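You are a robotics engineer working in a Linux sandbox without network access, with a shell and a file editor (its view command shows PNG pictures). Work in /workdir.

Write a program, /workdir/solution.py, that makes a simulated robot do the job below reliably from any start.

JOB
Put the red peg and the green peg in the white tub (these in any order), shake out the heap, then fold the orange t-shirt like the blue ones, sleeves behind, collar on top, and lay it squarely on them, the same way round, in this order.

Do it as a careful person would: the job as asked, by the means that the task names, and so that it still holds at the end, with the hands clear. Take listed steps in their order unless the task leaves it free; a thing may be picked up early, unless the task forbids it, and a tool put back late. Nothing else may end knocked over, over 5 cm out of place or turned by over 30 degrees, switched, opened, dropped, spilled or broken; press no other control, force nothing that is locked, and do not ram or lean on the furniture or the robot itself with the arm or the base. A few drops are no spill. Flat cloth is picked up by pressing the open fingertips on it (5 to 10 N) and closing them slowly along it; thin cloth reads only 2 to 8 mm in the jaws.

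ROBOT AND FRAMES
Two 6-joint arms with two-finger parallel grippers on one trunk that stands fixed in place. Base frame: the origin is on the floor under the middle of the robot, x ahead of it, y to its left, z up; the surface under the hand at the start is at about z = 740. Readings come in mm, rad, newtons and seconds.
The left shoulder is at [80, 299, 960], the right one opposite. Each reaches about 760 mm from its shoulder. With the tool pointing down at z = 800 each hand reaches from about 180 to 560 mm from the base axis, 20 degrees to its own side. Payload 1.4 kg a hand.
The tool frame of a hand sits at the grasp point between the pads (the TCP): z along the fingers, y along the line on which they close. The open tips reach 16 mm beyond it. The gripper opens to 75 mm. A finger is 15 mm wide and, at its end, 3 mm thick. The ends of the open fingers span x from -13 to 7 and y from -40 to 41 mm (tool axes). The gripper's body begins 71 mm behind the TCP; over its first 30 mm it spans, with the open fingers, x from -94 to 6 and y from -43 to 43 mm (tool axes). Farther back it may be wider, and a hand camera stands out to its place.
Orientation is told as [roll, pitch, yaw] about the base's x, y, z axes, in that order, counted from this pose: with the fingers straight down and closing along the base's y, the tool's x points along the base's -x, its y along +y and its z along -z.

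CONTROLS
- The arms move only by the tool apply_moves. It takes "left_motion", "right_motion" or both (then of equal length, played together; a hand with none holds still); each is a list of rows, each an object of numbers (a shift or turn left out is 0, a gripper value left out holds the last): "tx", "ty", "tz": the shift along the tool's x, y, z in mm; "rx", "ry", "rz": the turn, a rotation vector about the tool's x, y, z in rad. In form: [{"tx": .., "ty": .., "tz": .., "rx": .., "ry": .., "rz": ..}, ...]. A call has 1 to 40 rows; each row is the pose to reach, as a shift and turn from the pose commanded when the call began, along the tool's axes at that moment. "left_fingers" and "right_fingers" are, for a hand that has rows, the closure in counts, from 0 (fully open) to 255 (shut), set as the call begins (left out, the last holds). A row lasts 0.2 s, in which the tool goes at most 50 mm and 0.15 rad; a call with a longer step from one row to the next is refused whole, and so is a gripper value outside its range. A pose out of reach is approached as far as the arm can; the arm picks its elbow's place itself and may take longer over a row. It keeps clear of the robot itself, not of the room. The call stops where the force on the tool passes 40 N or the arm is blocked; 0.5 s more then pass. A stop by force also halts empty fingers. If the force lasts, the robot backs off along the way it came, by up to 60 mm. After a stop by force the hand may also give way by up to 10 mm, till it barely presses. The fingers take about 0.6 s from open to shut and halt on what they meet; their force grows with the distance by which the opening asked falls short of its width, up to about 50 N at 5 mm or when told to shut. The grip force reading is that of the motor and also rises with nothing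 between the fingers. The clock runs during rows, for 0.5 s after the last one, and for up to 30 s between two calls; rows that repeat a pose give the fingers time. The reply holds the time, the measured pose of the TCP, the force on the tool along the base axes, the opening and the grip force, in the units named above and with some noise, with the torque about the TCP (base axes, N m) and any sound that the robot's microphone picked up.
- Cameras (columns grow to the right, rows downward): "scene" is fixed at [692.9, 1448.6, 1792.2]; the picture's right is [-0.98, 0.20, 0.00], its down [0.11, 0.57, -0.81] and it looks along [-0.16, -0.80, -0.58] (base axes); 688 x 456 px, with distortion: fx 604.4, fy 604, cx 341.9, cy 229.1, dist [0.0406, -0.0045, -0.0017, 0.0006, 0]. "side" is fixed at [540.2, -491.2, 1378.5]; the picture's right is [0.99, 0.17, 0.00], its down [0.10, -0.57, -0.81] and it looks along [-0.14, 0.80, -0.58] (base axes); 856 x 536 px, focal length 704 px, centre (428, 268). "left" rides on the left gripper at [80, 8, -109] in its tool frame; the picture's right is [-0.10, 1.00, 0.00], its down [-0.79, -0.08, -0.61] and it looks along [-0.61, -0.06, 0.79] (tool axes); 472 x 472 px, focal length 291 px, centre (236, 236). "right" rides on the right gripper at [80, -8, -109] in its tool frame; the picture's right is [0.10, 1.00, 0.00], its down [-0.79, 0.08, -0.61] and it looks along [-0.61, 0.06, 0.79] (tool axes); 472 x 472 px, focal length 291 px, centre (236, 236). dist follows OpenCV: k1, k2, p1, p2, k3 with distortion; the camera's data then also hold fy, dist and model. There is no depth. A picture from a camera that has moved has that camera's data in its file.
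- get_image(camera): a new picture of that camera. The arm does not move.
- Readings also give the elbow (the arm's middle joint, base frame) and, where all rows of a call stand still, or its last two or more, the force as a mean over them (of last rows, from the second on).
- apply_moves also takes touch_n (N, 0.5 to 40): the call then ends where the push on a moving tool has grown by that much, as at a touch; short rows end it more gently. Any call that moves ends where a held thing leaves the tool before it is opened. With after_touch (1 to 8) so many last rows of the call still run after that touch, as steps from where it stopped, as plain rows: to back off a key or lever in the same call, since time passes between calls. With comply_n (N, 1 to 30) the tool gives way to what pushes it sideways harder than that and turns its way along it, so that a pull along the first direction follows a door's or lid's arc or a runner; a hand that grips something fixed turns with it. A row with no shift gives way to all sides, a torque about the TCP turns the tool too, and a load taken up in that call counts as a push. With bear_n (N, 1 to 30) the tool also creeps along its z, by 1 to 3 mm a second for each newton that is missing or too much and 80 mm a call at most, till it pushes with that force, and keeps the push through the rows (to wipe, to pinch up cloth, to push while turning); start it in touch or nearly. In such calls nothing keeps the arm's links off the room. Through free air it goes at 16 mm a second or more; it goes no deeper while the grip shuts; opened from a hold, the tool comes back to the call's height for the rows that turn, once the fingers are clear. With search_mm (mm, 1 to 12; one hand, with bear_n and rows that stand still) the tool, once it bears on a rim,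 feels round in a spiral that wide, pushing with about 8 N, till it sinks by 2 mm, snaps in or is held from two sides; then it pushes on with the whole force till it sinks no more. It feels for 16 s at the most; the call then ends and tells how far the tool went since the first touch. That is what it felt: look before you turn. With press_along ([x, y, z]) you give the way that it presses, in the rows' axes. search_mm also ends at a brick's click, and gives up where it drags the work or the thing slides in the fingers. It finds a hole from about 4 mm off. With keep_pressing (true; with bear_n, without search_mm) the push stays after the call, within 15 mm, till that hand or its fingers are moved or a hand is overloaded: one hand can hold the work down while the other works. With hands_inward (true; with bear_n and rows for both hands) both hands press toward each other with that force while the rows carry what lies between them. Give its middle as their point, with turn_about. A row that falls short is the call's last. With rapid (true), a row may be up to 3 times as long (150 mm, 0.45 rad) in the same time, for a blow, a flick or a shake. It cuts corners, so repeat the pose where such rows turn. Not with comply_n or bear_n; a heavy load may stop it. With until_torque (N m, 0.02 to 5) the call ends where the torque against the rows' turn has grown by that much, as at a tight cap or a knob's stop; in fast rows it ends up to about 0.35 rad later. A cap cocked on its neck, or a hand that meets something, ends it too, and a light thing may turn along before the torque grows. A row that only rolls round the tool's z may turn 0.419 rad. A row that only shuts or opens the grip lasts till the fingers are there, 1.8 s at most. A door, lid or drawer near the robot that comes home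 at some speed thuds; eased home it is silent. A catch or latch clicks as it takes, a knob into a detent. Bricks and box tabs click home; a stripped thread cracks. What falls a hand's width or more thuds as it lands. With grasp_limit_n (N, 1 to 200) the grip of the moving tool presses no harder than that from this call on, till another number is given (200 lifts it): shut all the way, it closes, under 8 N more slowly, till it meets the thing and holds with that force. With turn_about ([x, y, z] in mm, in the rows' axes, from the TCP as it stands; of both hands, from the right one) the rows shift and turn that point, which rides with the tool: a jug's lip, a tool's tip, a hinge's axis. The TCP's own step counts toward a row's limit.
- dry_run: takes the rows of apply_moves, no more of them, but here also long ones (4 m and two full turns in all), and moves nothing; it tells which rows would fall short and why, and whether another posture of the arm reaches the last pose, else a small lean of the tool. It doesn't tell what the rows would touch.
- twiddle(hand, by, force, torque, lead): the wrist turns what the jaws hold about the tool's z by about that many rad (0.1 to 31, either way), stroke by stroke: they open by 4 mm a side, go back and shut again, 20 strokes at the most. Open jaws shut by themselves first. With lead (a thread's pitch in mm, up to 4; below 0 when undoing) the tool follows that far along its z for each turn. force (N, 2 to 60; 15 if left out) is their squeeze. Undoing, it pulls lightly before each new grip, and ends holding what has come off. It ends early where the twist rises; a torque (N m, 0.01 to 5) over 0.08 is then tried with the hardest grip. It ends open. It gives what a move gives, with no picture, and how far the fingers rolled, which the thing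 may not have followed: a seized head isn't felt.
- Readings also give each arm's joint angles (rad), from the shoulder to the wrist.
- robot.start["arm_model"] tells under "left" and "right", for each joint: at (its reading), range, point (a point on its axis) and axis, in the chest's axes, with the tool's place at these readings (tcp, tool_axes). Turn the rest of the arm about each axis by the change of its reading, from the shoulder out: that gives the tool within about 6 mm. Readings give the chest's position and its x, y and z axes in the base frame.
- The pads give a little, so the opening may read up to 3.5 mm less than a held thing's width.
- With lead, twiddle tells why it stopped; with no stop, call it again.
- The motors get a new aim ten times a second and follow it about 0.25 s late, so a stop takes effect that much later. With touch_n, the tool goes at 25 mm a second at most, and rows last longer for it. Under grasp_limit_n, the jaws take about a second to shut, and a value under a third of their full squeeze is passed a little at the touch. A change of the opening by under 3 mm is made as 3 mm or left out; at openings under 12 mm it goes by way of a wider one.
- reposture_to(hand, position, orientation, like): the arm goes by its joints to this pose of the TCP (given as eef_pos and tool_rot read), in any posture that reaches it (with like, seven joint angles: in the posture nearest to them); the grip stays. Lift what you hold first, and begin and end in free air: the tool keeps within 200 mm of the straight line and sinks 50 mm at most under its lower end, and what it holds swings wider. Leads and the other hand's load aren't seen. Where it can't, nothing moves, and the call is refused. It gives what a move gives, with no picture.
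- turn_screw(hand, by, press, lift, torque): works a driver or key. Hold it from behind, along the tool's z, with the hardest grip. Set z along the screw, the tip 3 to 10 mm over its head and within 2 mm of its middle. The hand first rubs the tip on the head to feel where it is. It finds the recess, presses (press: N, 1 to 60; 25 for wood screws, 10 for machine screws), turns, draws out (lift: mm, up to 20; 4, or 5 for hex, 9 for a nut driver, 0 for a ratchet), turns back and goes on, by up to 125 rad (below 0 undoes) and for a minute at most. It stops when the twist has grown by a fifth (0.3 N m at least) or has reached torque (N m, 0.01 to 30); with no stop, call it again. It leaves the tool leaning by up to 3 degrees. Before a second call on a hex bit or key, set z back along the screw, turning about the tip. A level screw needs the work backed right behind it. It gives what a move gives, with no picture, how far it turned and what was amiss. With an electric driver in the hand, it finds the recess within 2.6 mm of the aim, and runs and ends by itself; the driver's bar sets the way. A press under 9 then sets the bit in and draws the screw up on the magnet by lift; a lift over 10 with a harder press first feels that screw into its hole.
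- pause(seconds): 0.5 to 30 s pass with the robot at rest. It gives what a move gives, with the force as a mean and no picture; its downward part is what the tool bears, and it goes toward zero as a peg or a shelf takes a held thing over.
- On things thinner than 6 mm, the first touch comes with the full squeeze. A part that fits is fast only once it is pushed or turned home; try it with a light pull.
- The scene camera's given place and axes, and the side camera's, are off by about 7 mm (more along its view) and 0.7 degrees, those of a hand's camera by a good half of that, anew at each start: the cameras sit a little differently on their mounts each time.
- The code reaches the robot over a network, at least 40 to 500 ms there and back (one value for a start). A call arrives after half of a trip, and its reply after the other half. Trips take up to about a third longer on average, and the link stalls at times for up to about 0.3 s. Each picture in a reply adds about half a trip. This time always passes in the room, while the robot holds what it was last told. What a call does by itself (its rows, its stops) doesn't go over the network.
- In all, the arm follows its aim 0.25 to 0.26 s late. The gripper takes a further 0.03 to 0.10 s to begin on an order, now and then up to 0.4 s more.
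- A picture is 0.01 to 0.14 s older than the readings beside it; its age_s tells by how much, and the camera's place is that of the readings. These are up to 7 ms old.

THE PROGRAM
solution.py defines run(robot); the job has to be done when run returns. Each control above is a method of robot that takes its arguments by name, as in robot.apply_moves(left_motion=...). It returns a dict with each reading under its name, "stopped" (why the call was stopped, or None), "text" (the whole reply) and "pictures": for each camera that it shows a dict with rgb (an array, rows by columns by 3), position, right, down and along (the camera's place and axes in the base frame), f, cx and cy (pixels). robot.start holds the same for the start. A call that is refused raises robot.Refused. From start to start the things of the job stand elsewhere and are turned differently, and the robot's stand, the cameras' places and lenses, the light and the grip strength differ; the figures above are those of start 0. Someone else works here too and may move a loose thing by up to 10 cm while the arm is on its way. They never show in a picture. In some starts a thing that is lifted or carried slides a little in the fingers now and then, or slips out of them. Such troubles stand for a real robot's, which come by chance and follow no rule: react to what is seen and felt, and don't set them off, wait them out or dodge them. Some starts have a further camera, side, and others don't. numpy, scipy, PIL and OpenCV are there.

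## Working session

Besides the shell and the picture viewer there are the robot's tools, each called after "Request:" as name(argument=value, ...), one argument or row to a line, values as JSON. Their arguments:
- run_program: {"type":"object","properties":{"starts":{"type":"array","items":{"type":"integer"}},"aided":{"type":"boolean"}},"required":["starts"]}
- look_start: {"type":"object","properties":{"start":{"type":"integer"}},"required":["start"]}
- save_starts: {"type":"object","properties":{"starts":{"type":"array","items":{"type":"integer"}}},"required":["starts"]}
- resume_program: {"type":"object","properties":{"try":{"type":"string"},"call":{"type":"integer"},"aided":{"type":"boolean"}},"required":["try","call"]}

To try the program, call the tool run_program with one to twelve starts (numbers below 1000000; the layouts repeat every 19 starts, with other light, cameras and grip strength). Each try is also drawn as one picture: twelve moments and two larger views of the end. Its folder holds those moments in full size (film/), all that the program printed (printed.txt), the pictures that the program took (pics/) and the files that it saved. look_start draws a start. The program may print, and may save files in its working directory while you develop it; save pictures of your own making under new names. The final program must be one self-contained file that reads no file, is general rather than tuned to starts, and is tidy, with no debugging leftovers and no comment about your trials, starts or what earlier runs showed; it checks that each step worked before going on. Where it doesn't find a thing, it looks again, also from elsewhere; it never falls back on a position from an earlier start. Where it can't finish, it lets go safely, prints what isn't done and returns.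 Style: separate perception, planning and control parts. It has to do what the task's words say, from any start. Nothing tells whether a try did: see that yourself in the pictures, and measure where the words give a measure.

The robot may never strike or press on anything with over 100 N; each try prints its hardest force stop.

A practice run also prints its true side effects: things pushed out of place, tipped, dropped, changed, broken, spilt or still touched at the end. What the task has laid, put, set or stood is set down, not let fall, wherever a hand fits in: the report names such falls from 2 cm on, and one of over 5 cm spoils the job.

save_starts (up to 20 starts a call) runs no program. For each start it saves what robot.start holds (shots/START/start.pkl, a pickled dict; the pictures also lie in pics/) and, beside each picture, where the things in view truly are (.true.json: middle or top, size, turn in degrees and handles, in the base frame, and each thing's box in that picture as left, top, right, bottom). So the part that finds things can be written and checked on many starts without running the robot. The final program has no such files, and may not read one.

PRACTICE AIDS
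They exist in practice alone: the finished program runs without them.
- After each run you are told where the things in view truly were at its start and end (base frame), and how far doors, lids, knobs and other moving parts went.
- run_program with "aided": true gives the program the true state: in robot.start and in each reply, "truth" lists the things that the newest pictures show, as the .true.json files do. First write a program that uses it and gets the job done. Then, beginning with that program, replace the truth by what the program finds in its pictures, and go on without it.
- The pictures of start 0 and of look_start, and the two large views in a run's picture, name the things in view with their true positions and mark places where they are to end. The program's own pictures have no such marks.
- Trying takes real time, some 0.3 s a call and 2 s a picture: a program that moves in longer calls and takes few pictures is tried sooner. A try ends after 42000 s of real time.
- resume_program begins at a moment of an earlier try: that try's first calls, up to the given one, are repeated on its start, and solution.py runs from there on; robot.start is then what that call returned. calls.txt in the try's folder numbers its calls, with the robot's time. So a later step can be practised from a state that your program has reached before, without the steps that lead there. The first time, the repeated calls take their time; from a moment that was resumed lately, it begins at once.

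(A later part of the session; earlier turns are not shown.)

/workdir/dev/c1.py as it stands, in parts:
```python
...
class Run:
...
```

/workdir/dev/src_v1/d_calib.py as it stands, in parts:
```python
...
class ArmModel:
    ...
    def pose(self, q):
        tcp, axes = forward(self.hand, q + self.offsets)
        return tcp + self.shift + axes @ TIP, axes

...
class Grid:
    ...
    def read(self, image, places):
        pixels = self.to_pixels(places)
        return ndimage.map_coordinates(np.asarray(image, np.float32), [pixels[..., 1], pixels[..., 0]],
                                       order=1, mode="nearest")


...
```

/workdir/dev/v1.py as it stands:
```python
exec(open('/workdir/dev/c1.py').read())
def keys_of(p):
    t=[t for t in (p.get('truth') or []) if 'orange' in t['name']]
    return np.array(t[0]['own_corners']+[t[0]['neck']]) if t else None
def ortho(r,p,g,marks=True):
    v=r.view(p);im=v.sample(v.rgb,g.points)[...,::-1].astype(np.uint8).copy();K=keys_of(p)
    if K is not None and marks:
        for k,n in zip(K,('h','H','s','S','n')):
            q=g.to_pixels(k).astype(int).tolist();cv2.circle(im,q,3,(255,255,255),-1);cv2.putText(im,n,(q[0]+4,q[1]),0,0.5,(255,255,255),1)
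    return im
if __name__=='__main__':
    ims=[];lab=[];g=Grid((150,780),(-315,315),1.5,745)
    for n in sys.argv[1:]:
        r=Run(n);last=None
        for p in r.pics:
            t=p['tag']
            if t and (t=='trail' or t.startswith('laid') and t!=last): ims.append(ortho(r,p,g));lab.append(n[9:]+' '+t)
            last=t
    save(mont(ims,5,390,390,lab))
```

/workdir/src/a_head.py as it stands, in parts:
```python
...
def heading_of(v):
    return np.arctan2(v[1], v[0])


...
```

```bash
cd /workdir && cat dev/spy.py dev/e5.py dev/tap.py dev/build.sh dev/c1.py dev/v4.py dev/v5.py dev/t29.py dev/fake.py dev/ed.py
```

```text
TUNE=dict(end=85,drag=45,tilt=0.75,rounds=5,back=0,lay=0.8,width=170,pleat=40,mid=6,bite=44)
def fmt(x):
    if isinstance(x,Box): return 'Box(%s %s %d over %.0f fill %.2f)'%(x.origin.round(),x.size.round(),np.degrees(wrap(x.collar_heading)),x.overhang,x.filled)
    if isinstance(x,Layout): return 'Lay(%s %d m%.2f)'%(x.origin.round(),np.degrees(wrap(x.angle)),x.misfit)
    if isinstance(x,Frame): return 'Frame(%s %d)'%(x.origin.round(),np.degrees(wrap(x.angle)))
    if isinstance(x,Cloth): return 'Cloth(%d%s)'%(x.area/100,'' if x.print_place is None else ' sun')
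    if isinstance(x,Spot): return 'Spot(%s %d)'%(x.middle.round(),np.degrees(wrap(x.heading)))
    if isinstance(x,Spread): return 'Spread(%d y%d %s)'%(x.span,x.centre,[round(v) for v in x.leads.values()])
    if isinstance(x,(list,tuple)): return '['+' '.join(map(fmt,x))+']'
    if isinstance(x,dict): return '{'+','.join(k[0] for k in x)+'}'
    if isinstance(x,float): return '%.1f'%x
    return str(x)[:30]
def spy(tap,rig):
    def wrapm(cls,name,after=None,quiet=False):
        fn=getattr(cls,name)
        def w(self,*a,**k):
            if not quiet: tap.note(name,*map(fmt,a))
            try: r=fn(self,*a,**k)
            except Trouble as t:
                if not getattr(t,'noted',0): tap.note('TROUBLE',name,t,rig.width('left'),rig.width('right')); t.noted=1
                raise
            if after: after(r,*a)
            return r
        setattr(cls,name,w)
    def keys():
        t=[t for t in tap.truth or [] if 'orange' in t['name']]
        return t[0] if t else None
    def pinched(r,steps,*a):
        o=[]
        for h,q in steps.items():
            p,ax=rig.models[h].pose(q[0]); o.append((h[0],p[:2].round().astype(int).tolist(),'jaw',round(np.degrees(heading_of(ax[:,1]))),'w',rig.width(h)))
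            tap.keep('pinch',(h,p,ax[:,1],cnt[0]))
        tap.note('  pinched',*o)
    cnt=[0]; sv=ShirtWork.survey
    def survey(self,*a):
        cnt[0]+=1; tap.keep('tag','s%d'%cnt[0]); c=sv(self,*a); tap.keep('tag','x%d'%cnt[0]); k=keys()
        tap.note('S%d'%cnt[0],fmt(c),(k['lies_open'],k['top_z']) if k else ''); return c
    ShirtWork.survey=survey
    for n in ('shake_out','lay_again','lay','tuck_sides','stack','put_down','restack'):
        if hasattr(ShirtWork,n): wrapm(ShirtWork,n)
    wrapm(ClothHands,'pinch',pinched,True); wrapm(PegWork,'stow',None,True)
def run(robot):
    tap=Tap(robot); rig=Rig(tap); look=Lookout(rig); pegs=PegWork(rig,look); n=start_no(); spy(tap,rig)
    TUNE.update(pleat=(32,46)[n%2],bite=(40,62)[n//2%2]); tap.note(TUNE)
    try:
        look.calibrate(); keep_models(tap,rig)
        for colour in ('red','green'):
            for k in range(3):
                try:
                    if pegs.stow(colour): tap.note(colour,'in'); break
                except Trouble as t:
                    rig.play(rig.path().through(rig.shifted({'left':70*UP}),STEADY),grasp_limit_n=200)
        tap.keep('tag','pile'); pile=look.search(find_pile,'pile','right',500)[0]; tap.note(fmt(pile))
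        rig.things={'pile':(pile.middle,155),'tub':(pegs.tub,80)}
        edge=max(pile.place(pile.size/2*c)[1] for c in ((1,1),(1,-1),(-1,1),(-1,-1)))
        lane=np.clip(edge+255,-40,50); tap.note('lane',round(lane),pegs.tub)
        w=ShirtWork(rig,look,lane,pile)
        cloth,frame=w.open_out(); w.tuck_sides(cloth,frame); cloth=w.survey(); w.stack(cloth,Box(cloth,frame.angle-np.pi/2))
        tap.keep('tag','end'); v=look.look_at('right',pile.middle,480); tap.note('END',fmt(Box(Cloth([v],z=PILE_Z+10),pile.collar_heading)))
    except Exception:
        tap.note(traceback.format_exc()[-700:]); print('EXC')


import pickle, time as _time, traceback, os
class Tap:
    """dev only: logs every call"""
    def __init__(s, robot):
        s._r=robot; s.start=robot.start; s.Refused=robot.Refused; s.f=open('log2.pkl','wb'); s.t=open('notes.txt','w'); s.n=0; s.clock=robot.start['clock']; s.t0=_time.time(); s.truth=robot.start.get('truth')
        s.put('start',{},robot.start)
    def put(s,name,kw,r):
        r=dict(r); r['pictures']={c:{k:v for k,v in p.items() if k!='rgb'} for c,p in (r.get('pictures') or {}).items()}
        pickle.dump((name,kw,r,_time.time()-s.t0,_time.process_time()),s.f); s.f.flush()
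    def note(s,*a):
        with np.printoptions(precision=2,suppress=True,linewidth=200):
            print('[%d %.0fs %.0fm]'%(s.n,s.clock,(_time.time()-s.t0)/60),*a,file=s.t,flush=True)
    def keep(s,tag,obj):
        pickle.dump(('keep',{'tag':tag},{'obj':obj},_time.time()-s.t0,_time.process_time()),s.f); s.f.flush()
    def __getattr__(s,name):
        fn=getattr(s._r,name)
        def call(**kw):
            s.n+=1
            try: r=fn(**kw)
            except s.Refused as e:
                s.put(name,kw,{'refused':str(e)}); s.note('REFUSED',name,str(e)[:200]); raise
            s.clock=r.get('clock',s.clock); s.truth=r.get('truth') or s.truth
            if r.get('stopped'): s.note('STOP',r['stopped'])
            for line in r['text'].split('\n'):
                if 'short by' in line and name!='dry_run': s.note(line[:250])
            s.put(name,kw,r); return r
        return call
def keep_models(tap,rig): tap.keep('models',{h:dict(m.__dict__) for h,m in rig.models.items()})
def start_no(): return int(os.getcwd().split('start')[-1].split('_')[0])
#!/bin/sh
cd /workdir; cat src/*.py dev/tap.py "$@" > solution.py; python3 -m py_compile solution.py
import glob,pickle,json,sys,os,time
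for f in sorted(glob.glob('/workdir/src/*.py')): exec(compile(open(f).read(),f,'exec'))
sys.path.insert(0,'/workdir/dev');from mont import mont
np.set_printoptions(precision=2,suppress=True,linewidth=200,legacy='1.25')
class Run:
    def __init__(s,name):
        s.name=name;s.dir=f'/workdir/runs/{name}';s.log=[];s.kept={};s.pics=[];s.calls=[]
        f=open(s.dir+'/log2.pkl','rb')
        while True:
            try: s.log.append(pickle.load(f))
            except Exception: break
        files={c:sorted(glob.glob(f'{s.dir}/pics/*_{c}.png')) for c in ('left','right','scene','side')}
        s.models={h:ArmModel(h) for h in HANDS};state=None;tag=None
        for name,kw,r,t,cpu in s.log:
            if name=='keep':
                s.kept.setdefault(kw['tag'],[]).append(r['obj']); tag=r['obj'] if kw['tag']=='tag' else tag
                if kw['tag']=='models':
                    for h in HANDS: s.models[h].__dict__.update(r['obj'][h])
                continue
            s.calls.append((name,kw,r,t,cpu))
            if 'left_eef_pos' in r: state=r
            for c,p in r.get('pictures',{}).items():
                s.pics.append(dict(p,cam=c,file=files[c].pop(0) if files[c] else None,state=state,truth=r.get('truth'),call=len(s.calls)-1,tag=tag))
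    def view(s,p):
        p=dict(p,rgb=cv2.imread(p['file'])[...,::-1].copy());c=p['cam']
        if c not in HANDS: return View(c,p)
        v=s.models[c].view(p,np.delete(p['state'][c+'_joint angles'],2))
        v.hidden=s.models[c].hidden_at(p['state'][c+'_width']);o=OTHER[c]
        v.hide(*hull_spheres(o,np.delete(p['state'][o+'_joint angles'],2)+s.models[o].offsets))
        return v
def runs(prefix): return [Run(os.path.basename(d)) for d in sorted(glob.glob(f'/workdir/runs/{prefix}_start*'),key=lambda d:int(d.split('start')[-1].split('_')[0]))]
def save(im,name='a'): cv2.imwrite(f'/workdir/view/{name}.png',im)
import sys
_mm=__name__;__name__='x';exec(open('/workdir/dev/v3.py').read())
F=FoldedShapes()
def panel(r,ps,g,fit=True):
    c=Cloth([r.view(p) for p in ps]);lay=F.fit(c);k=int(ps[0]['tag'][1:])
    V=[r.view(p) for p in ps[:2]];im=ortho(r,ps[0],g);im2=ortho(r,ps[1],g);m=V[0].sample(~V[0].hidden,g.points)<0.9;im[m]=im2[m]
    if fit and lay.misfit<0.4: 
        P=lay.place(np.vstack([np.linspace(a,b,12) for a,b in zip(PATTERN,np.roll(PATTERN,-1,0))]));b=lay.beyond(P);P=P-2*np.minimum(b,0)[:,None]*toward(lay.crease.heading)
        cv2.polylines(im,[g.to_pixels(P).astype(np.int32)],True,(0,255,0) if lay.misfit<0.25 else (0,120,0),1,cv2.LINE_AA)
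    for h,p,j,n in r.kept.get('pinch',[]):
        if n==k: cv2.line(im,g.to_pixels(p-22*j).astype(int).tolist(),g.to_pixels(p+22*j).astype(int).tolist(),(255,255,0) if h=='left' else (255,0,0),2)
    if c.print_place is not None: cv2.circle(im,g.to_pixels(c.print_place).astype(int).tolist(),3,(255,0,255),-1)
    return im,f'{r.name[9:]} s{k} m{lay.misfit:.2f} a{c.area/100:.0f}'
if _mm=='__main__':
    g=Grid((170,770),(-290,310),2.4,745);ims=[];lab=[];cols=8
    for n in sys.argv[2:]:
        r=Run(sys.argv[1]+'_start'+n);S=states(r,'s')[1:]
        for ps in S:
            a,b=panel(r,ps,g);ims.append(a);lab.append(b)
    save(mont(ims,cols,245,245,lab))
import sys
__name__='x';exec(open('/workdir/dev/v4.py').read())
ims=[];lab=[]
def crop(r,p,pt,R):
    v=r.view(p);u,w=np.clip(v.project(pt).astype(int),R,np.array(v.rgb.shape[1::-1])-R);return v.rgb[max(w-R,0):w+R,max(u-R,0):u+R,::-1]
for n in sys.argv[2:]:
    r=Run(sys.argv[1]+'_start'+n);S=states(r,'s')
    for k,ps in enumerate(S[-2:]):
        c=Cloth([r.view(p) for p in ps]);m=(c.outline.max(0)+c.outline.min(0))/2;R=max(150,np.ptp(c.outline,axis=0).max()/2+15)
        a,b=panel(r,ps,Grid((m[0]-R,m[0]+R),(m[1]-R,m[1]+R),R/165,747),False);ims.append(a);lab.append(b)
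        x=[p for p in r.pics if p['tag']=='x'+ps[0]['tag'][1:] and p['cam']=='scene']
        for j in range(k+1):
            if j<len(x): s=x[j]['state'];ims.append(crop(r,x[j],vec(*s['right_eef_pos'])-(0,0 if k else -200,110),60 if k else 110))
            else: ims.append(ims[-1]*0)
            lab.append('')
    e=[p for p in r.pics if p['tag']=='end']
    if e:
        m=Cloth([r.view(e[-1])],z=795).middle;ims.append(ortho(r,e[-1],Grid((m[0]-170,m[0]+170),(m[1]-170,m[1]+170),1,790),False));lab.append('end')
    else: ims.append(ims[-1]*0);lab.append('')
save(mont(ims,6,320,320,lab))
__name__='x';exec(open('/workdir/dev/v4.py').read())
ims=[];lab=[];g=Grid((170,770),(-290,310),1.6,745);TUNE=dict(back=0,lay=0)
for r in runs(sys.argv[1]):
    for ps in states(r,'s')[1:]:
        c=Cloth([r.view(p) for p in ps])
        if c.print_place is None or c.area<1e5: continue
        lay=F.fit(c);f=align(c,lay);ok=open_frame(c,lay);im,l=panel(r,ps,g,False)
        cv2.polylines(im,[g.to_pixels(f.place(PATTERN)).astype(np.int32)],1,(0,255,0) if ok else (255,0,0),1,cv2.LINE_AA)
        for G in tuck_goals(c,f,170,0).values(): cv2.circle(im,g.to_pixels(G[0].point).astype(int).tolist(),3,(0,0,0),-1)
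        im[c.grid.read(c.near_things,g.points)>.5]//=2
        ims.append(im);lab.append(l+str(f.local(c.print_place).round()))
save(mont(ims,5,375,375,lab))
# kinematic fake robot with a crude shirt: flat pattern that is folded by reflection / re-laid
import sys,os,pickle,time
os.makedirs('/tmp/f_start%s'%sys.argv[1],exist_ok=True);os.chdir('/tmp/f_start%s'%sys.argv[1])
exec(open('/workdir/dev/c1.py').read())
ref=Run('005_start0');N=int(sys.argv[1]);rng=np.random.default_rng(N)
exec(compile(open('/workdir/solution.py').read(),'/workdir/solution.py','exec'))
class Fake:
    class Refused(Exception): pass
    def __init__(s):
        s.start=pickle.load(open(f'/workdir/shots/0/start.pkl','rb')); s.r=dict(s.start); s.q={h:np.delete(s.r[h+'_joint angles'],2) for h in HANDS}; s.t=0
        s.g=Grid((100,920),(-700,520),2,745); s.uv=PATTERN_GRID.to_table(pixels_of(PATTERN_MASK)); s.P=(s.uv-PATTERN_MIDDLE)*0.4@flat_turn(rng.uniform(0,6.3)).T+(580,rng.uniform(-50,50)); s.sun=False; s.lays=0
        s.pile=Frame(vec(rng.uniform(455,505),rng.uniform(-430,-330)),np.radians(rng.uniform(-25,30)+90)); s.truth=None; s.held={}; s.top=0; s.gap=99
    def tip(s,h): return ArmModel(h).pose(s.q[h])[0]
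    def let_go(s):
        now={h:s.tip(h)[:2] for h in s.held}
        if len(now)==2 and s.top>400:
            s.lays+=1; y=np.mean([p[1] for p in now.values()])
            if s.lays==1:
                s.P=Frame(vec(200,y),-np.pi/2).place(s.uv); s.P[:,0]=295+np.abs(s.P[:,0]-295); s.sun=N%2==0
            else:
                left=now['left'][0]<now['right'][0]; a=np.radians(175 if left else 5)+rng.normal()*0.04; s.sun=s.lays>2 or N%3==0
                s.P=(s.uv-PATTERN_MIDDLE)@flat_turn(a).T+(445+rng.normal()*6,y+(60 if left else -60))
        elif len(now)==2:
            m=np.mean(list(now.values()),0); left=s.P[s.uv[:,1]<50,1].mean()>m[1]; s.P=np.clip(s.uv-(0,222),(-85,-999),(85,999))*(-1 if left else 1)+m+(65,0)
        elif now: s.P=s.pile.place(np.mgrid[-90:90:2,-110:110:2].reshape(2,-1).T)
        s.held={}; s.top=0
    def apply_moves(s,**kw):
        if any(kw.get(h+'_fingers',255)<255 for h in s.held): s.let_go()
        QQ={h:s.q[h][None] for h in HANDS}
        for h in HANDS:
            if h+'_motion' not in kw: continue
            if kw.get(h+'_fingers')==255: s.held[h]=s.tip(h)[:2]
            p,R=forward(h,s.q[h]); n=len(kw[h+'_motion']); Q=[s.q[h]]
            for row in kw[h+'_motion']:
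                v=list(row.values()); q=inverse(h,p+R@v[:3],R@turn(v[3:])); assert joint_room(q)>-1e-6,q; Q.append(q)
            assert row_load(h,np.array(Q))<=(3.05 if kw.get('rapid') else 1.02),row_load(h,np.array(Q))
            if room_gap(h,np.array(Q)).min()<0: print('ROOM',round(s.t),room_gap(h,np.array(Q)).min())
            s.q[h]=q; s.r[h+'_joint angles']=np.insert(q,2,0); QQ[h]=np.array(Q)
            if h in s.held: s.top=max(s.top,s.tip(h)[2]-740)
            if h+'_fingers' in kw: s.r[h+'_width']=max(4,75-75*kw[h+'_fingers']/255)
        if arm_gap(QQ['left'],QQ['right']).min()<0: print('ARMS',round(s.t),arm_gap(QQ['left'],QQ['right']).min())
        s.t+=n*.2+.8; s.r['clock']=s.t
        if len(sys.argv)>2: print('move',n,[k for k in kw if 'motion' not in k],[s.tip(h).round().astype(int).tolist() for h in HANDS])
        s.r['stopped']=None; return dict(s.r,pictures={})
    def reposture_to(s,**kw): return dict(s.r,pictures={})
    def get_image(s,camera):
        s.t+=.4;p=dict(s.start['pictures'][camera])
        if camera in HANDS:
            pos,ax=ArmModel(camera).camera_pose(s.q[camera]); p.update(position=pos,right=ax[0],down=ax[1],along=ax[2])
        v=View(camera,p);H,W=v.rgb.shape[:2];px=np.dstack(np.meshgrid(np.arange(W),np.arange(H)));im=np.zeros((H,W,3),np.uint8)+np.uint8((160,135,108))
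        def paint(m,z,c):
            uv=s.g.to_pixels(v.on_level(px,z)).astype(np.float32); im[cv2.remap(m.astype(np.uint8),uv[...,0],uv[...,1],cv2.INTER_NEAREST)>0]=c
        def dots(P):
            m=np.zeros(s.g.shape,bool);k=s.g.to_pixels(P).round().astype(int);m[k[:,1],k[:,0]]=1;return shrink(grow(m,2),2)
        paint(s.g.fill(s.pile.place([(-88,106),(88,106),(88,-92),(54,-106),(0,-94),(-54,-106),(-88,-92)])),776,(70,120,190))
        on=s.P[:,1].mean()<-280
        paint(dots(s.P),792 if on else 745,(200,100,62))
        if s.sun and not on: paint(dots(s.P[np.linalg.norm(s.uv-PRINT_PLACE,axis=1)<25]),745,(230,210,70))
        if on: paint(dots(s.P[np.linalg.norm(s.P-s.pile.place((0,65)),axis=1)<25]),792,(230,210,70))
        p['rgb']=im; return dict(stopped=None,text='',pictures={camera:p},truth=s.truth)
def cal(self):
    for h in HANDS: self.rig.models[h].hidden=ref.models[h].hidden
    self.first_views+=self.overview()
def stow(s,c): s.tub=vec(520,400); return True
Lookout.calibrate=cal; PegWork.stow=stow
t=time.time();run(Fake());print(open('notes.txt').read()[-int(os.environ.get('L',2500)):],round(time.time()-t))
def sub(f,*pairs):
    p='/workdir/'+f;s=open(p).read()
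    for a,b in zip(pairs[::2],pairs[1::2]):
        assert s.count(a)==1,(f,s.count(a),a)
        s=s.replace(a,b)
    open(p,'w').write(s)
def between(f,a,b,new):
    p='/workdir/'+f;s=open(p).read();i=s.index(a);j=s.index(b,i+1) if b else len(s)
    open(p,'w').write(s[:i]+new+s[j:])
```

```bash
cd /workdir && cat dev/v3.py dev/mont.py && python3 dev/v5.py 009 25 26 30 31 35 && ls runs/009_start26 runs/009_start26/film && cat runs/009_start26/notes.txt && cat runs/009_start26/printed.txt | tail -30
```

```text
import sys
_m=__name__;__name__='x';exec(open('/workdir/dev/v1.py').read())
def states(r,pre='laid'):
    out=[];last=None
    for p in r.pics:
        t=p['tag']
        if t and t.startswith(pre) and p['cam'] in HANDS:
            if t!=last: out.append([])
            out[-1].append(p)
        last=t
    return out
def draw(im,g,lay,col=(0,255,0)):
    P=np.vstack([np.linspace(a,b,12) for a,b in zip(PATTERN,np.roll(PATTERN,-1,0))])
    cv2.polylines(im,[g.to_pixels(lay.place(P)).astype(np.int32)],True,col,1,cv2.LINE_AA)
    for uv,c in ((CUFF,(255,0,0)),(HEM,(255,0,255))):
        for s in (1,-1): cv2.circle(im,g.to_pixels(lay.place(uv*(s,1))).astype(int).tolist(),4,c,-1)
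if _m=='__main__':
    t=time.time();F=FoldedShapes();print(time.time()-t);ims=[];lab=[];g=Grid((150,780),(-315,315),1.5,745)
    for n in sys.argv[1:]:
        r=Run(n)
        for ps in states(r):
            c=Cloth([r.view(p) for p in ps]);t=time.time();lay,m=F.fit(c);im=ortho(r,ps[0],g);draw(im,g,lay)
            ims.append(im);lab.append(f'{n[9:]} {ps[0]["tag"]} {m:.2f} {time.time()-t:.2f}s')
    save(mont(ims,5,390,390,lab))
import cv2,numpy as np,sys
def mont(ims,cols,w=None,h=None,labels=None):
    w=w or max(i.shape[1] for i in ims); h=h or max(i.shape[0] for i in ims)
    rows=(len(ims)+cols-1)//cols
    M=np.zeros((rows*h,cols*w,3),np.uint8)
    for k,i in enumerate(ims):
        s=min(w/i.shape[1],h/i.shape[0])
        j=cv2.resize(i,(int(i.shape[1]*s),int(i.shape[0]*s)),interpolation=cv2.INTER_AREA if s<1 else cv2.INTER_CUBIC)
        if labels: cv2.putText(j,str(labels[k]),(4,16),0,0.5,(0,255,255),1,cv2.LINE_AA)
        r,c=divmod(k,cols); M[r*h:r*h+j.shape[0],c*w:c*w+j.shape[1]]=j
    return M
if __name__=='__main__':
    out,cols,w,h=sys.argv[1],int(sys.argv[2]),int(sys.argv[3]),int(sys.argv[4])
    fs=sys.argv[5:]
    cv2.imwrite(out,mont([cv2.imread(f) for f in fs],cols,w,h,['/'.join(f.split('/')[-3:]).replace('/pics','').replace('.png','') for f in fs]))
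runs/009_start26:
calls.txt
film
film.png
log2.pkl
notes.txt
pics
printed.txt
solution.py

runs/009_start26/film:
00_0s.png
01_12s.png
02_47s.png
03_59s.png
04_71s.png
05_83s.png
06_106s.png
07_118s.png
08_139s.png
09_154s.png
10_167s.png
11_176s.png
[0 0s 0m] {'end': 85, 'drag': 45, 'tilt': 0.75, 'rounds': 5, 'back': 0, 'lay': 0.8, 'width': 170, 'pleat': 32, 'mid': 6, 'bite': 62}
[38 51s 2m] red in
[53 70s 2m] green in
[55 75s 2m] Box([ 484. -358.] [177. 213.] -14 over 4 fill 0.96)
[55 75s 2m] lane 10 [510. 444.]
[58 78s 2m] S1 Cloth(295 sun) (0.2, 838.0)
[58 78s 2m] shake_out Cloth(295 sun)
[60 85s 4m]   pinched ('l', [602, 79], 'jaw', 107, 'w', 5.0)
[64 98s 8m]   pinched ('r', [419, -72], 'jaw', 83, 'w', 2.3)
[64 98s 8m] lay {l,r}
[69 111s 12m] S2 Cloth(709 sun) (0.52, 772.0)
[69 111s 12m] lay_again Cloth(709 sun) Lay([451. -14.] 54 m0.23)
[71 119s 13m]   pinched ('l', [501, 13], 'jaw', 165, 'w', 2.6) ('r', [239, -116], 'jaw', 55, 'w', 2.0)
[71 119s 13m] lay {l,r}
[76 132s 17m] S3 Cloth(1334 sun) (0.92, 772.0)
[76 132s 17m] tuck_sides Cloth(1334 sun) Frame([ 434. -154.] 1)
[78 141s 18m]   pinched ('l', [332, 254], 'jaw', -178, 'w', 2.0) ('r', [346, -131], 'jaw', 2, 'w', 2.3)
[84 154s 22m] S4 Cloth(698 sun) (0.47, 765.0)
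[84 154s 22m] stack Cloth(698 sun) Box([491.   5.] [172. 434.] -89 over 12 fill 0.94)
[86 161s 23m]   pinched ('r', [491, 11], 'jaw', 90, 'w', 5.3)
[95 176s 28m] END Box([ 488. -365.] [167. 207.] -19 over 4 fill 0.90)
```

View /workdir/view/a.png

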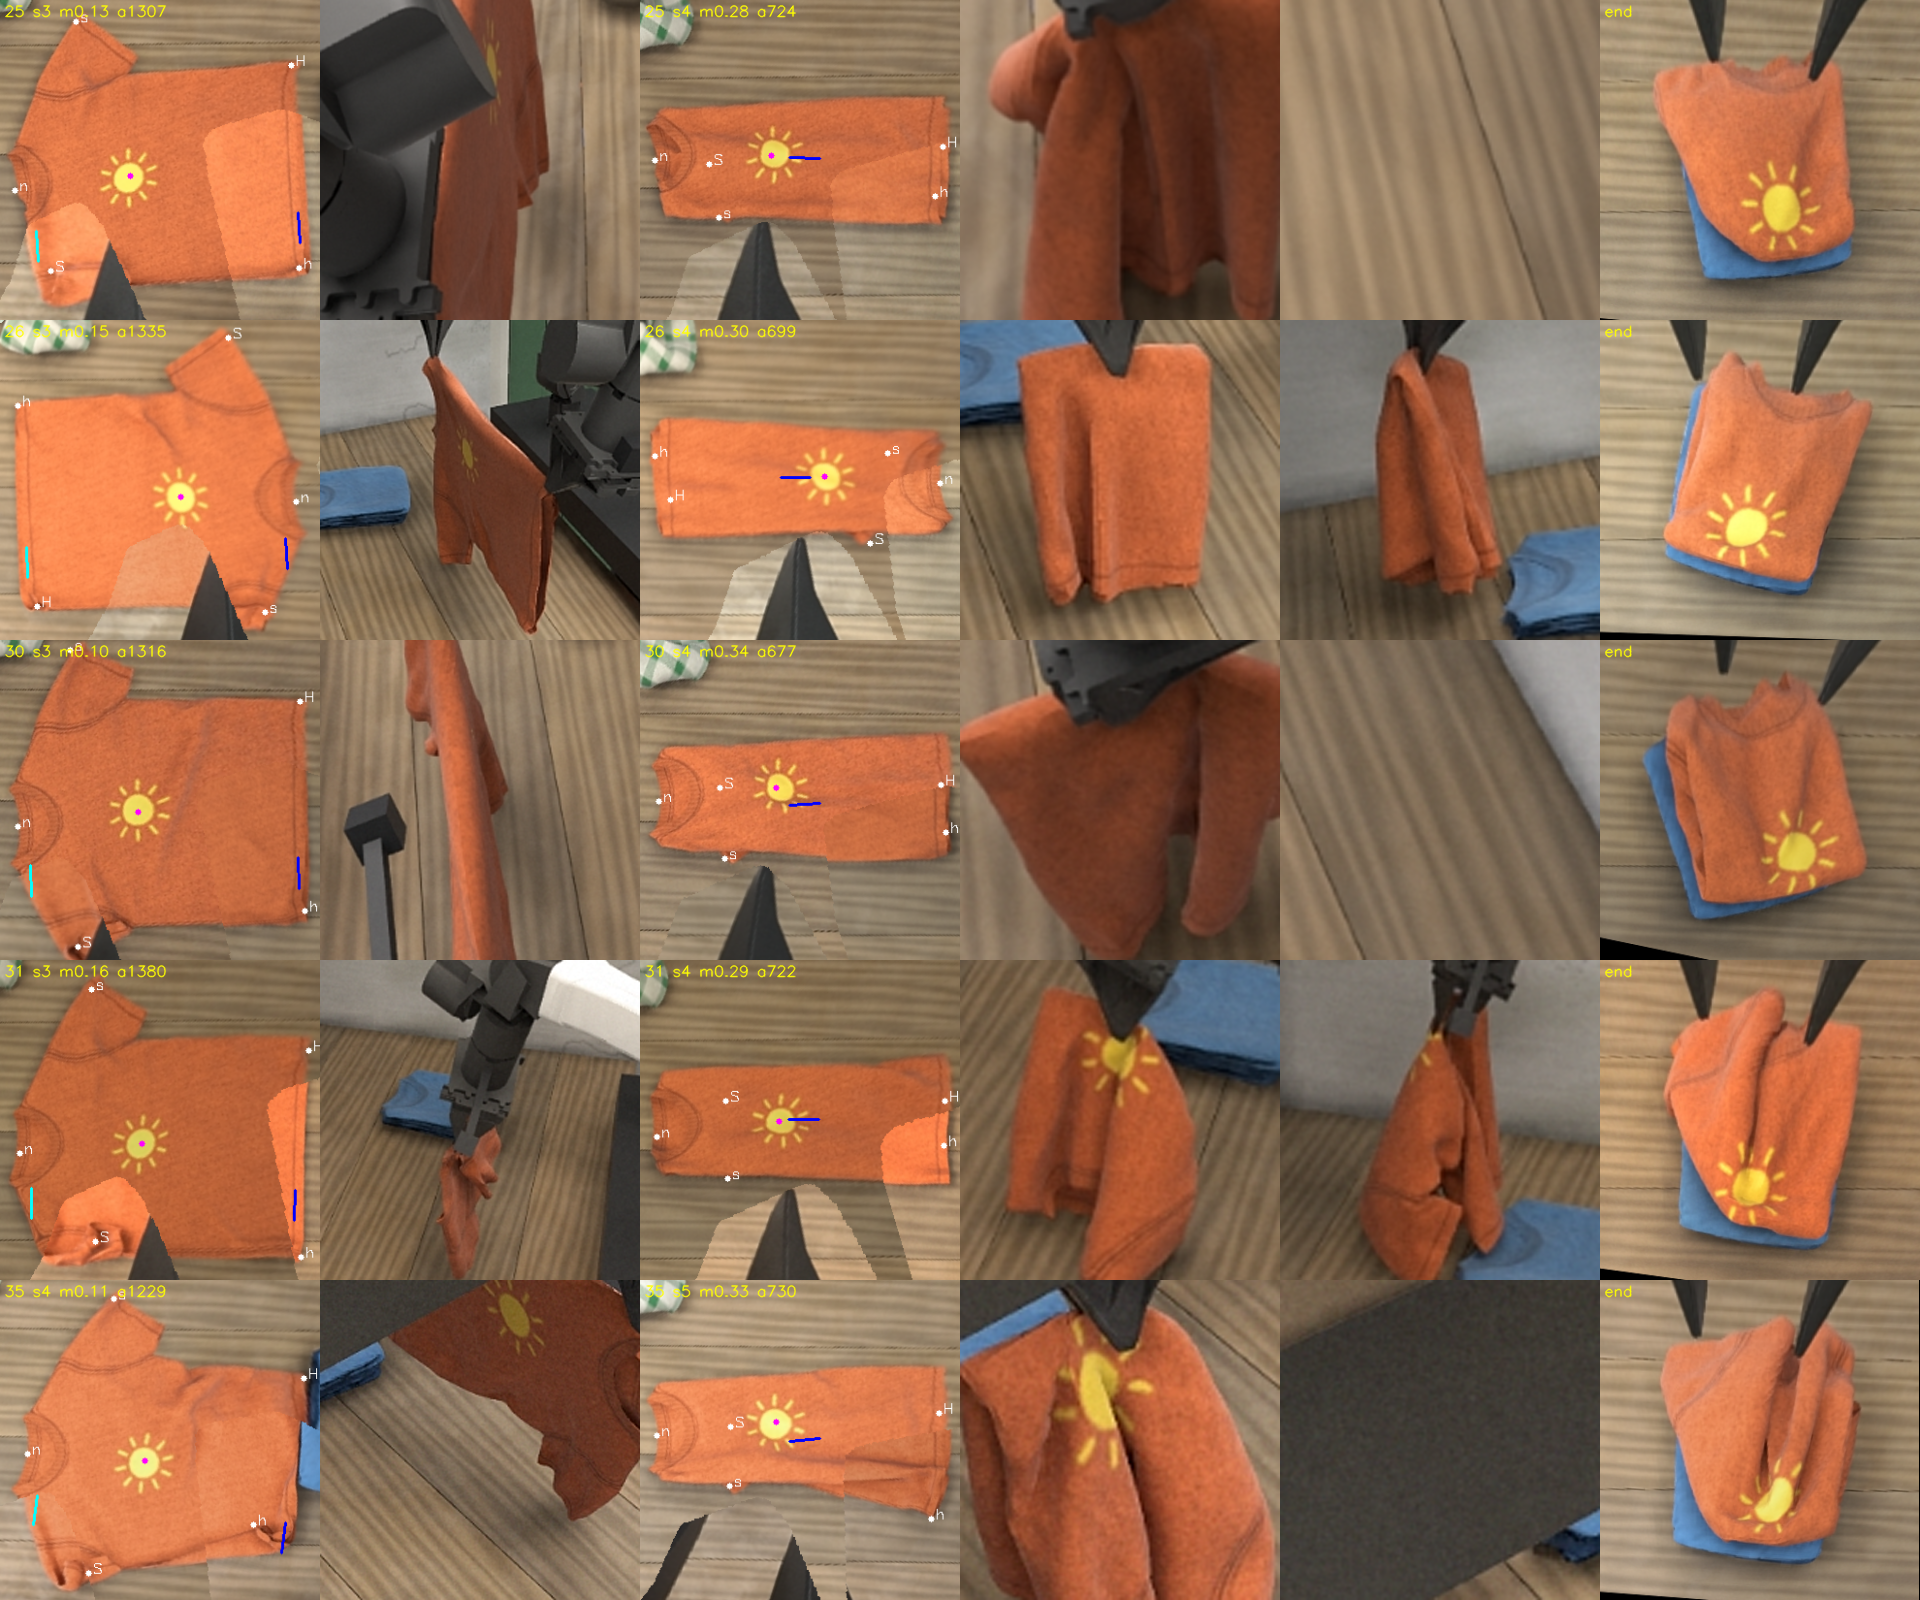

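```bash
cd /workdir && cat > dev/t30.py <<'E'
exec(open('/workdir/dev/c1.py').read())
def ang(ax):
    # ridge elevation (tool x above level), tilt (tool y above level), jaw
    return 'jaw %4.0f xel %4.0f yel %4.0f'%(np.degrees(heading_of(ax[:,1])),np.degrees(np.arcsin(ax[2,0])),np.degrees(np.arcsin(ax[2,1])))
for n in sys.argv[2:]:
    r=Run(sys.argv[1]+'_start'+n);print(n,[l for l in open(r.dir+'/notes.txt') if 'stack' in l or 'END' in l or '] Box' in l])
    mv=[c for c in r.calls if c[0]=='apply_moves'][-7:-1]
    for name,kw,res,t,cpu in mv:
        q=np.delete(res['right_joint angles'],2);p,ax=r.models['right'].pose(q)
        print('  ',len(kw['right_motion']),p.round(),ang(ax),'w',res['right_width'],round(t))
    print([ {k:v for k,v in t.items() if k not in('box',)} for t in r.calls[-1][2]['truth'] if 'shirt' in t['name']] if n==sys.argv[2] else '')
E
python3 dev/t30.py 009 26 25 30 31 35
```

```text
26 ['[55 75s 2m] Box([ 484. -358.] [177. 213.] -14 over 4 fill 0.96)\n', '[84 154s 22m] stack Cloth(698 sun) Box([491.   5.] [172. 434.] -89 over 12 fill 0.94)\n', '[95 176s 28m] END Box([ 488. -365.] [167. 207.] -19 over 4 fill 0.90)\n']
   17 [489.  11. 745.] jaw   91 xel  -15 yel   -0 w 62.0 1323
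   5 [487.  10. 748.] jaw   91 xel  -14 yel   -1 w 5.3 1367
   9 [488.   8. 964.] jaw   96 xel  -21 yel   12 w 5.3 1422
   12 [ 632. -396.  991.] jaw  150 xel  -30 yel  -23 w 5.0 1496
   13 [ 406. -335.  803.] jaw  165 xel   -0 yel  -29 w 5.0 1611
   10 [ 296. -186. 1211.] jaw -112 xel   25 yel  -34 w 28.1 1653
[{'name': 'orange t-shirt', 'centre': [482.0, -361.0, 799.0], 'corners': [[415.0, -259.0, 804.0], [371.0, -407.0, 804.0], [556.0, -480.0, 786.0], [598.0, -310.0, 792.0]], 'top_z': 827.0, 'own_corners': [[594.0, -344.0, 787.0], [565.0, -383.0, 794.0], [535.0, -328.0, 809.0], [501.0, -413.0, 791.0]], 'lies_open': 0.25, 'neck': [579.0, -400.0, 783.0]}, {'name': 'folded blue t-shirt', 'centre': [493.0, -359.0, 771.0], 'size': [189.0, 229.0, 21.0], 'yaw': -103.0, 'tilt': 0, 'foot_top_z': [761.0, 782.0]}, {'name': 'folded blue t-shirt', 'centre': [501.0, -371.0, 750.0], 'size': [189.0, 229.0, 21.0], 'yaw': -106.0, 'tilt': 0, 'foot_top_z': [738.0, 762.0]}]
25 ['[55 66s 2m] Box([ 455. -373.] [173. 214.] 9 over 2 fill 0.96)\n', '[84 142s 21m] stack Cloth(723 sun) Box([486.  -4.] [180. 427.] 88 over 6 fill 0.94)\n', '[95 165s 27m] END Box([ 470. -363.] [189. 208.] 4 over 7 fill 0.82)\n']
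   17 [485.  -9. 746.] jaw   89 xel  -15 yel    0 w 40.0 1307
   5 [481.  -8. 749.] jaw   89 xel  -14 yel    0 w 4.0 1348
   9 [485. -12. 965.] jaw   94 xel  -22 yel   12 w 4.0 1403
   10 [ 610. -350.  996.] jaw   14 xel   -8 yel   28 w 3.6 1464
   13 [ 373. -388.  803.] jaw    3 xel    7 yel   42 w 3.6 1563
   22 [ 296. -188. 1221.] jaw -114 xel   24 yel  -38 w 27.7 1603

30 ['[55 71s 2m] Box([ 483. -435.] [174. 212.] 16 over 2 fill 0.96)\n', '[84 153s 23m] stack Cloth(677 sun) Box([471. -36.] [171. 427.] 93 over 8 fill 0.93)\n', '[95 177s 28m] END Box([ 496. -451.] [177. 222.] 13 over 4 fill 0.93)\n']
   17 [471. -41. 743.] jaw   93 xel   -0 yel    0 w 62.0 1377
   5 [467. -43. 749.] jaw   93 xel    1 yel    0 w 5.9 1425
   9 [468. -44. 965.] jaw   93 xel  -21 yel   -1 w 5.9 1476
   10 [ 633. -390.  993.] jaw   29 xel  -22 yel   25 w 4.3 1559
   13 [ 402. -460.  803.] jaw   10 xel    7 yel   42 w 4.3 1656
   21 [ 303. -192. 1203.] jaw -116 xel   24 yel  -33 w 28.1 1693

31 ['[57 89s 2m] Box([ 470. -399.] [173. 211.] -7 over 3 fill 0.96)\n', '[86 173s 20m] stack Cloth(722 sun) Box([494. -34.] [174. 434.] 88 over 12 fill 0.96)\n', '[97 202s 27m] END Box([ 503. -393.] [197. 246.] -13 over 6 fill 0.74)\n']
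   17 [494. -40. 745.] jaw   89 xel   -8 yel    0 w 62.1 1237
   5 [490. -39. 752.] jaw   89 xel   -6 yel    0 w 4.6 1300
   9 [493. -40. 967.] jaw   89 xel  -29 yel   -0 w 4.6 1363
   11 [ 628. -418.  997.] jaw    5 xel  -23 yel   26 w 4.3 1448
   13 [ 389. -390.  805.] jaw   -7 xel   -0 yel   29 w 4.3 1556
   22 [ 300. -188. 1213.] jaw -114 xel   26 yel  -34 w 28.4 1636

35 ['[53 93s 3m] Box([ 451. -368.] [174. 212.] -6 over 3 fill 0.96)\n', '[96 226s 37m] stack Cloth(729 sun) Box([464. -18.] [200. 427.] 94 over 23 fill 0.85)\n', '[107 256s 40m] END Box([ 470. -380.] [183. 232.] 16 over 11 fill 0.84)\n']
   17 [465. -24. 742.] jaw   94 xel   -0 yel    0 w 62.1 2242
   5 [460. -25. 751.] jaw   94 xel    1 yel    0 w 3.8 2269
   9 [463. -24. 962.] jaw   94 xel  -21 yel   -0 w 3.8 2294
   10 [ 607. -385.  987.] jaw   -6 xel   -0 yel   27 w 3.8 2337
   13 [ 368. -358.  805.] jaw   -6 xel   -0 yel   29 w 3.8 2399
   22 [ 305. -193. 1201.] jaw -113 xel   26 yel  -31 w 27.8 2418
```

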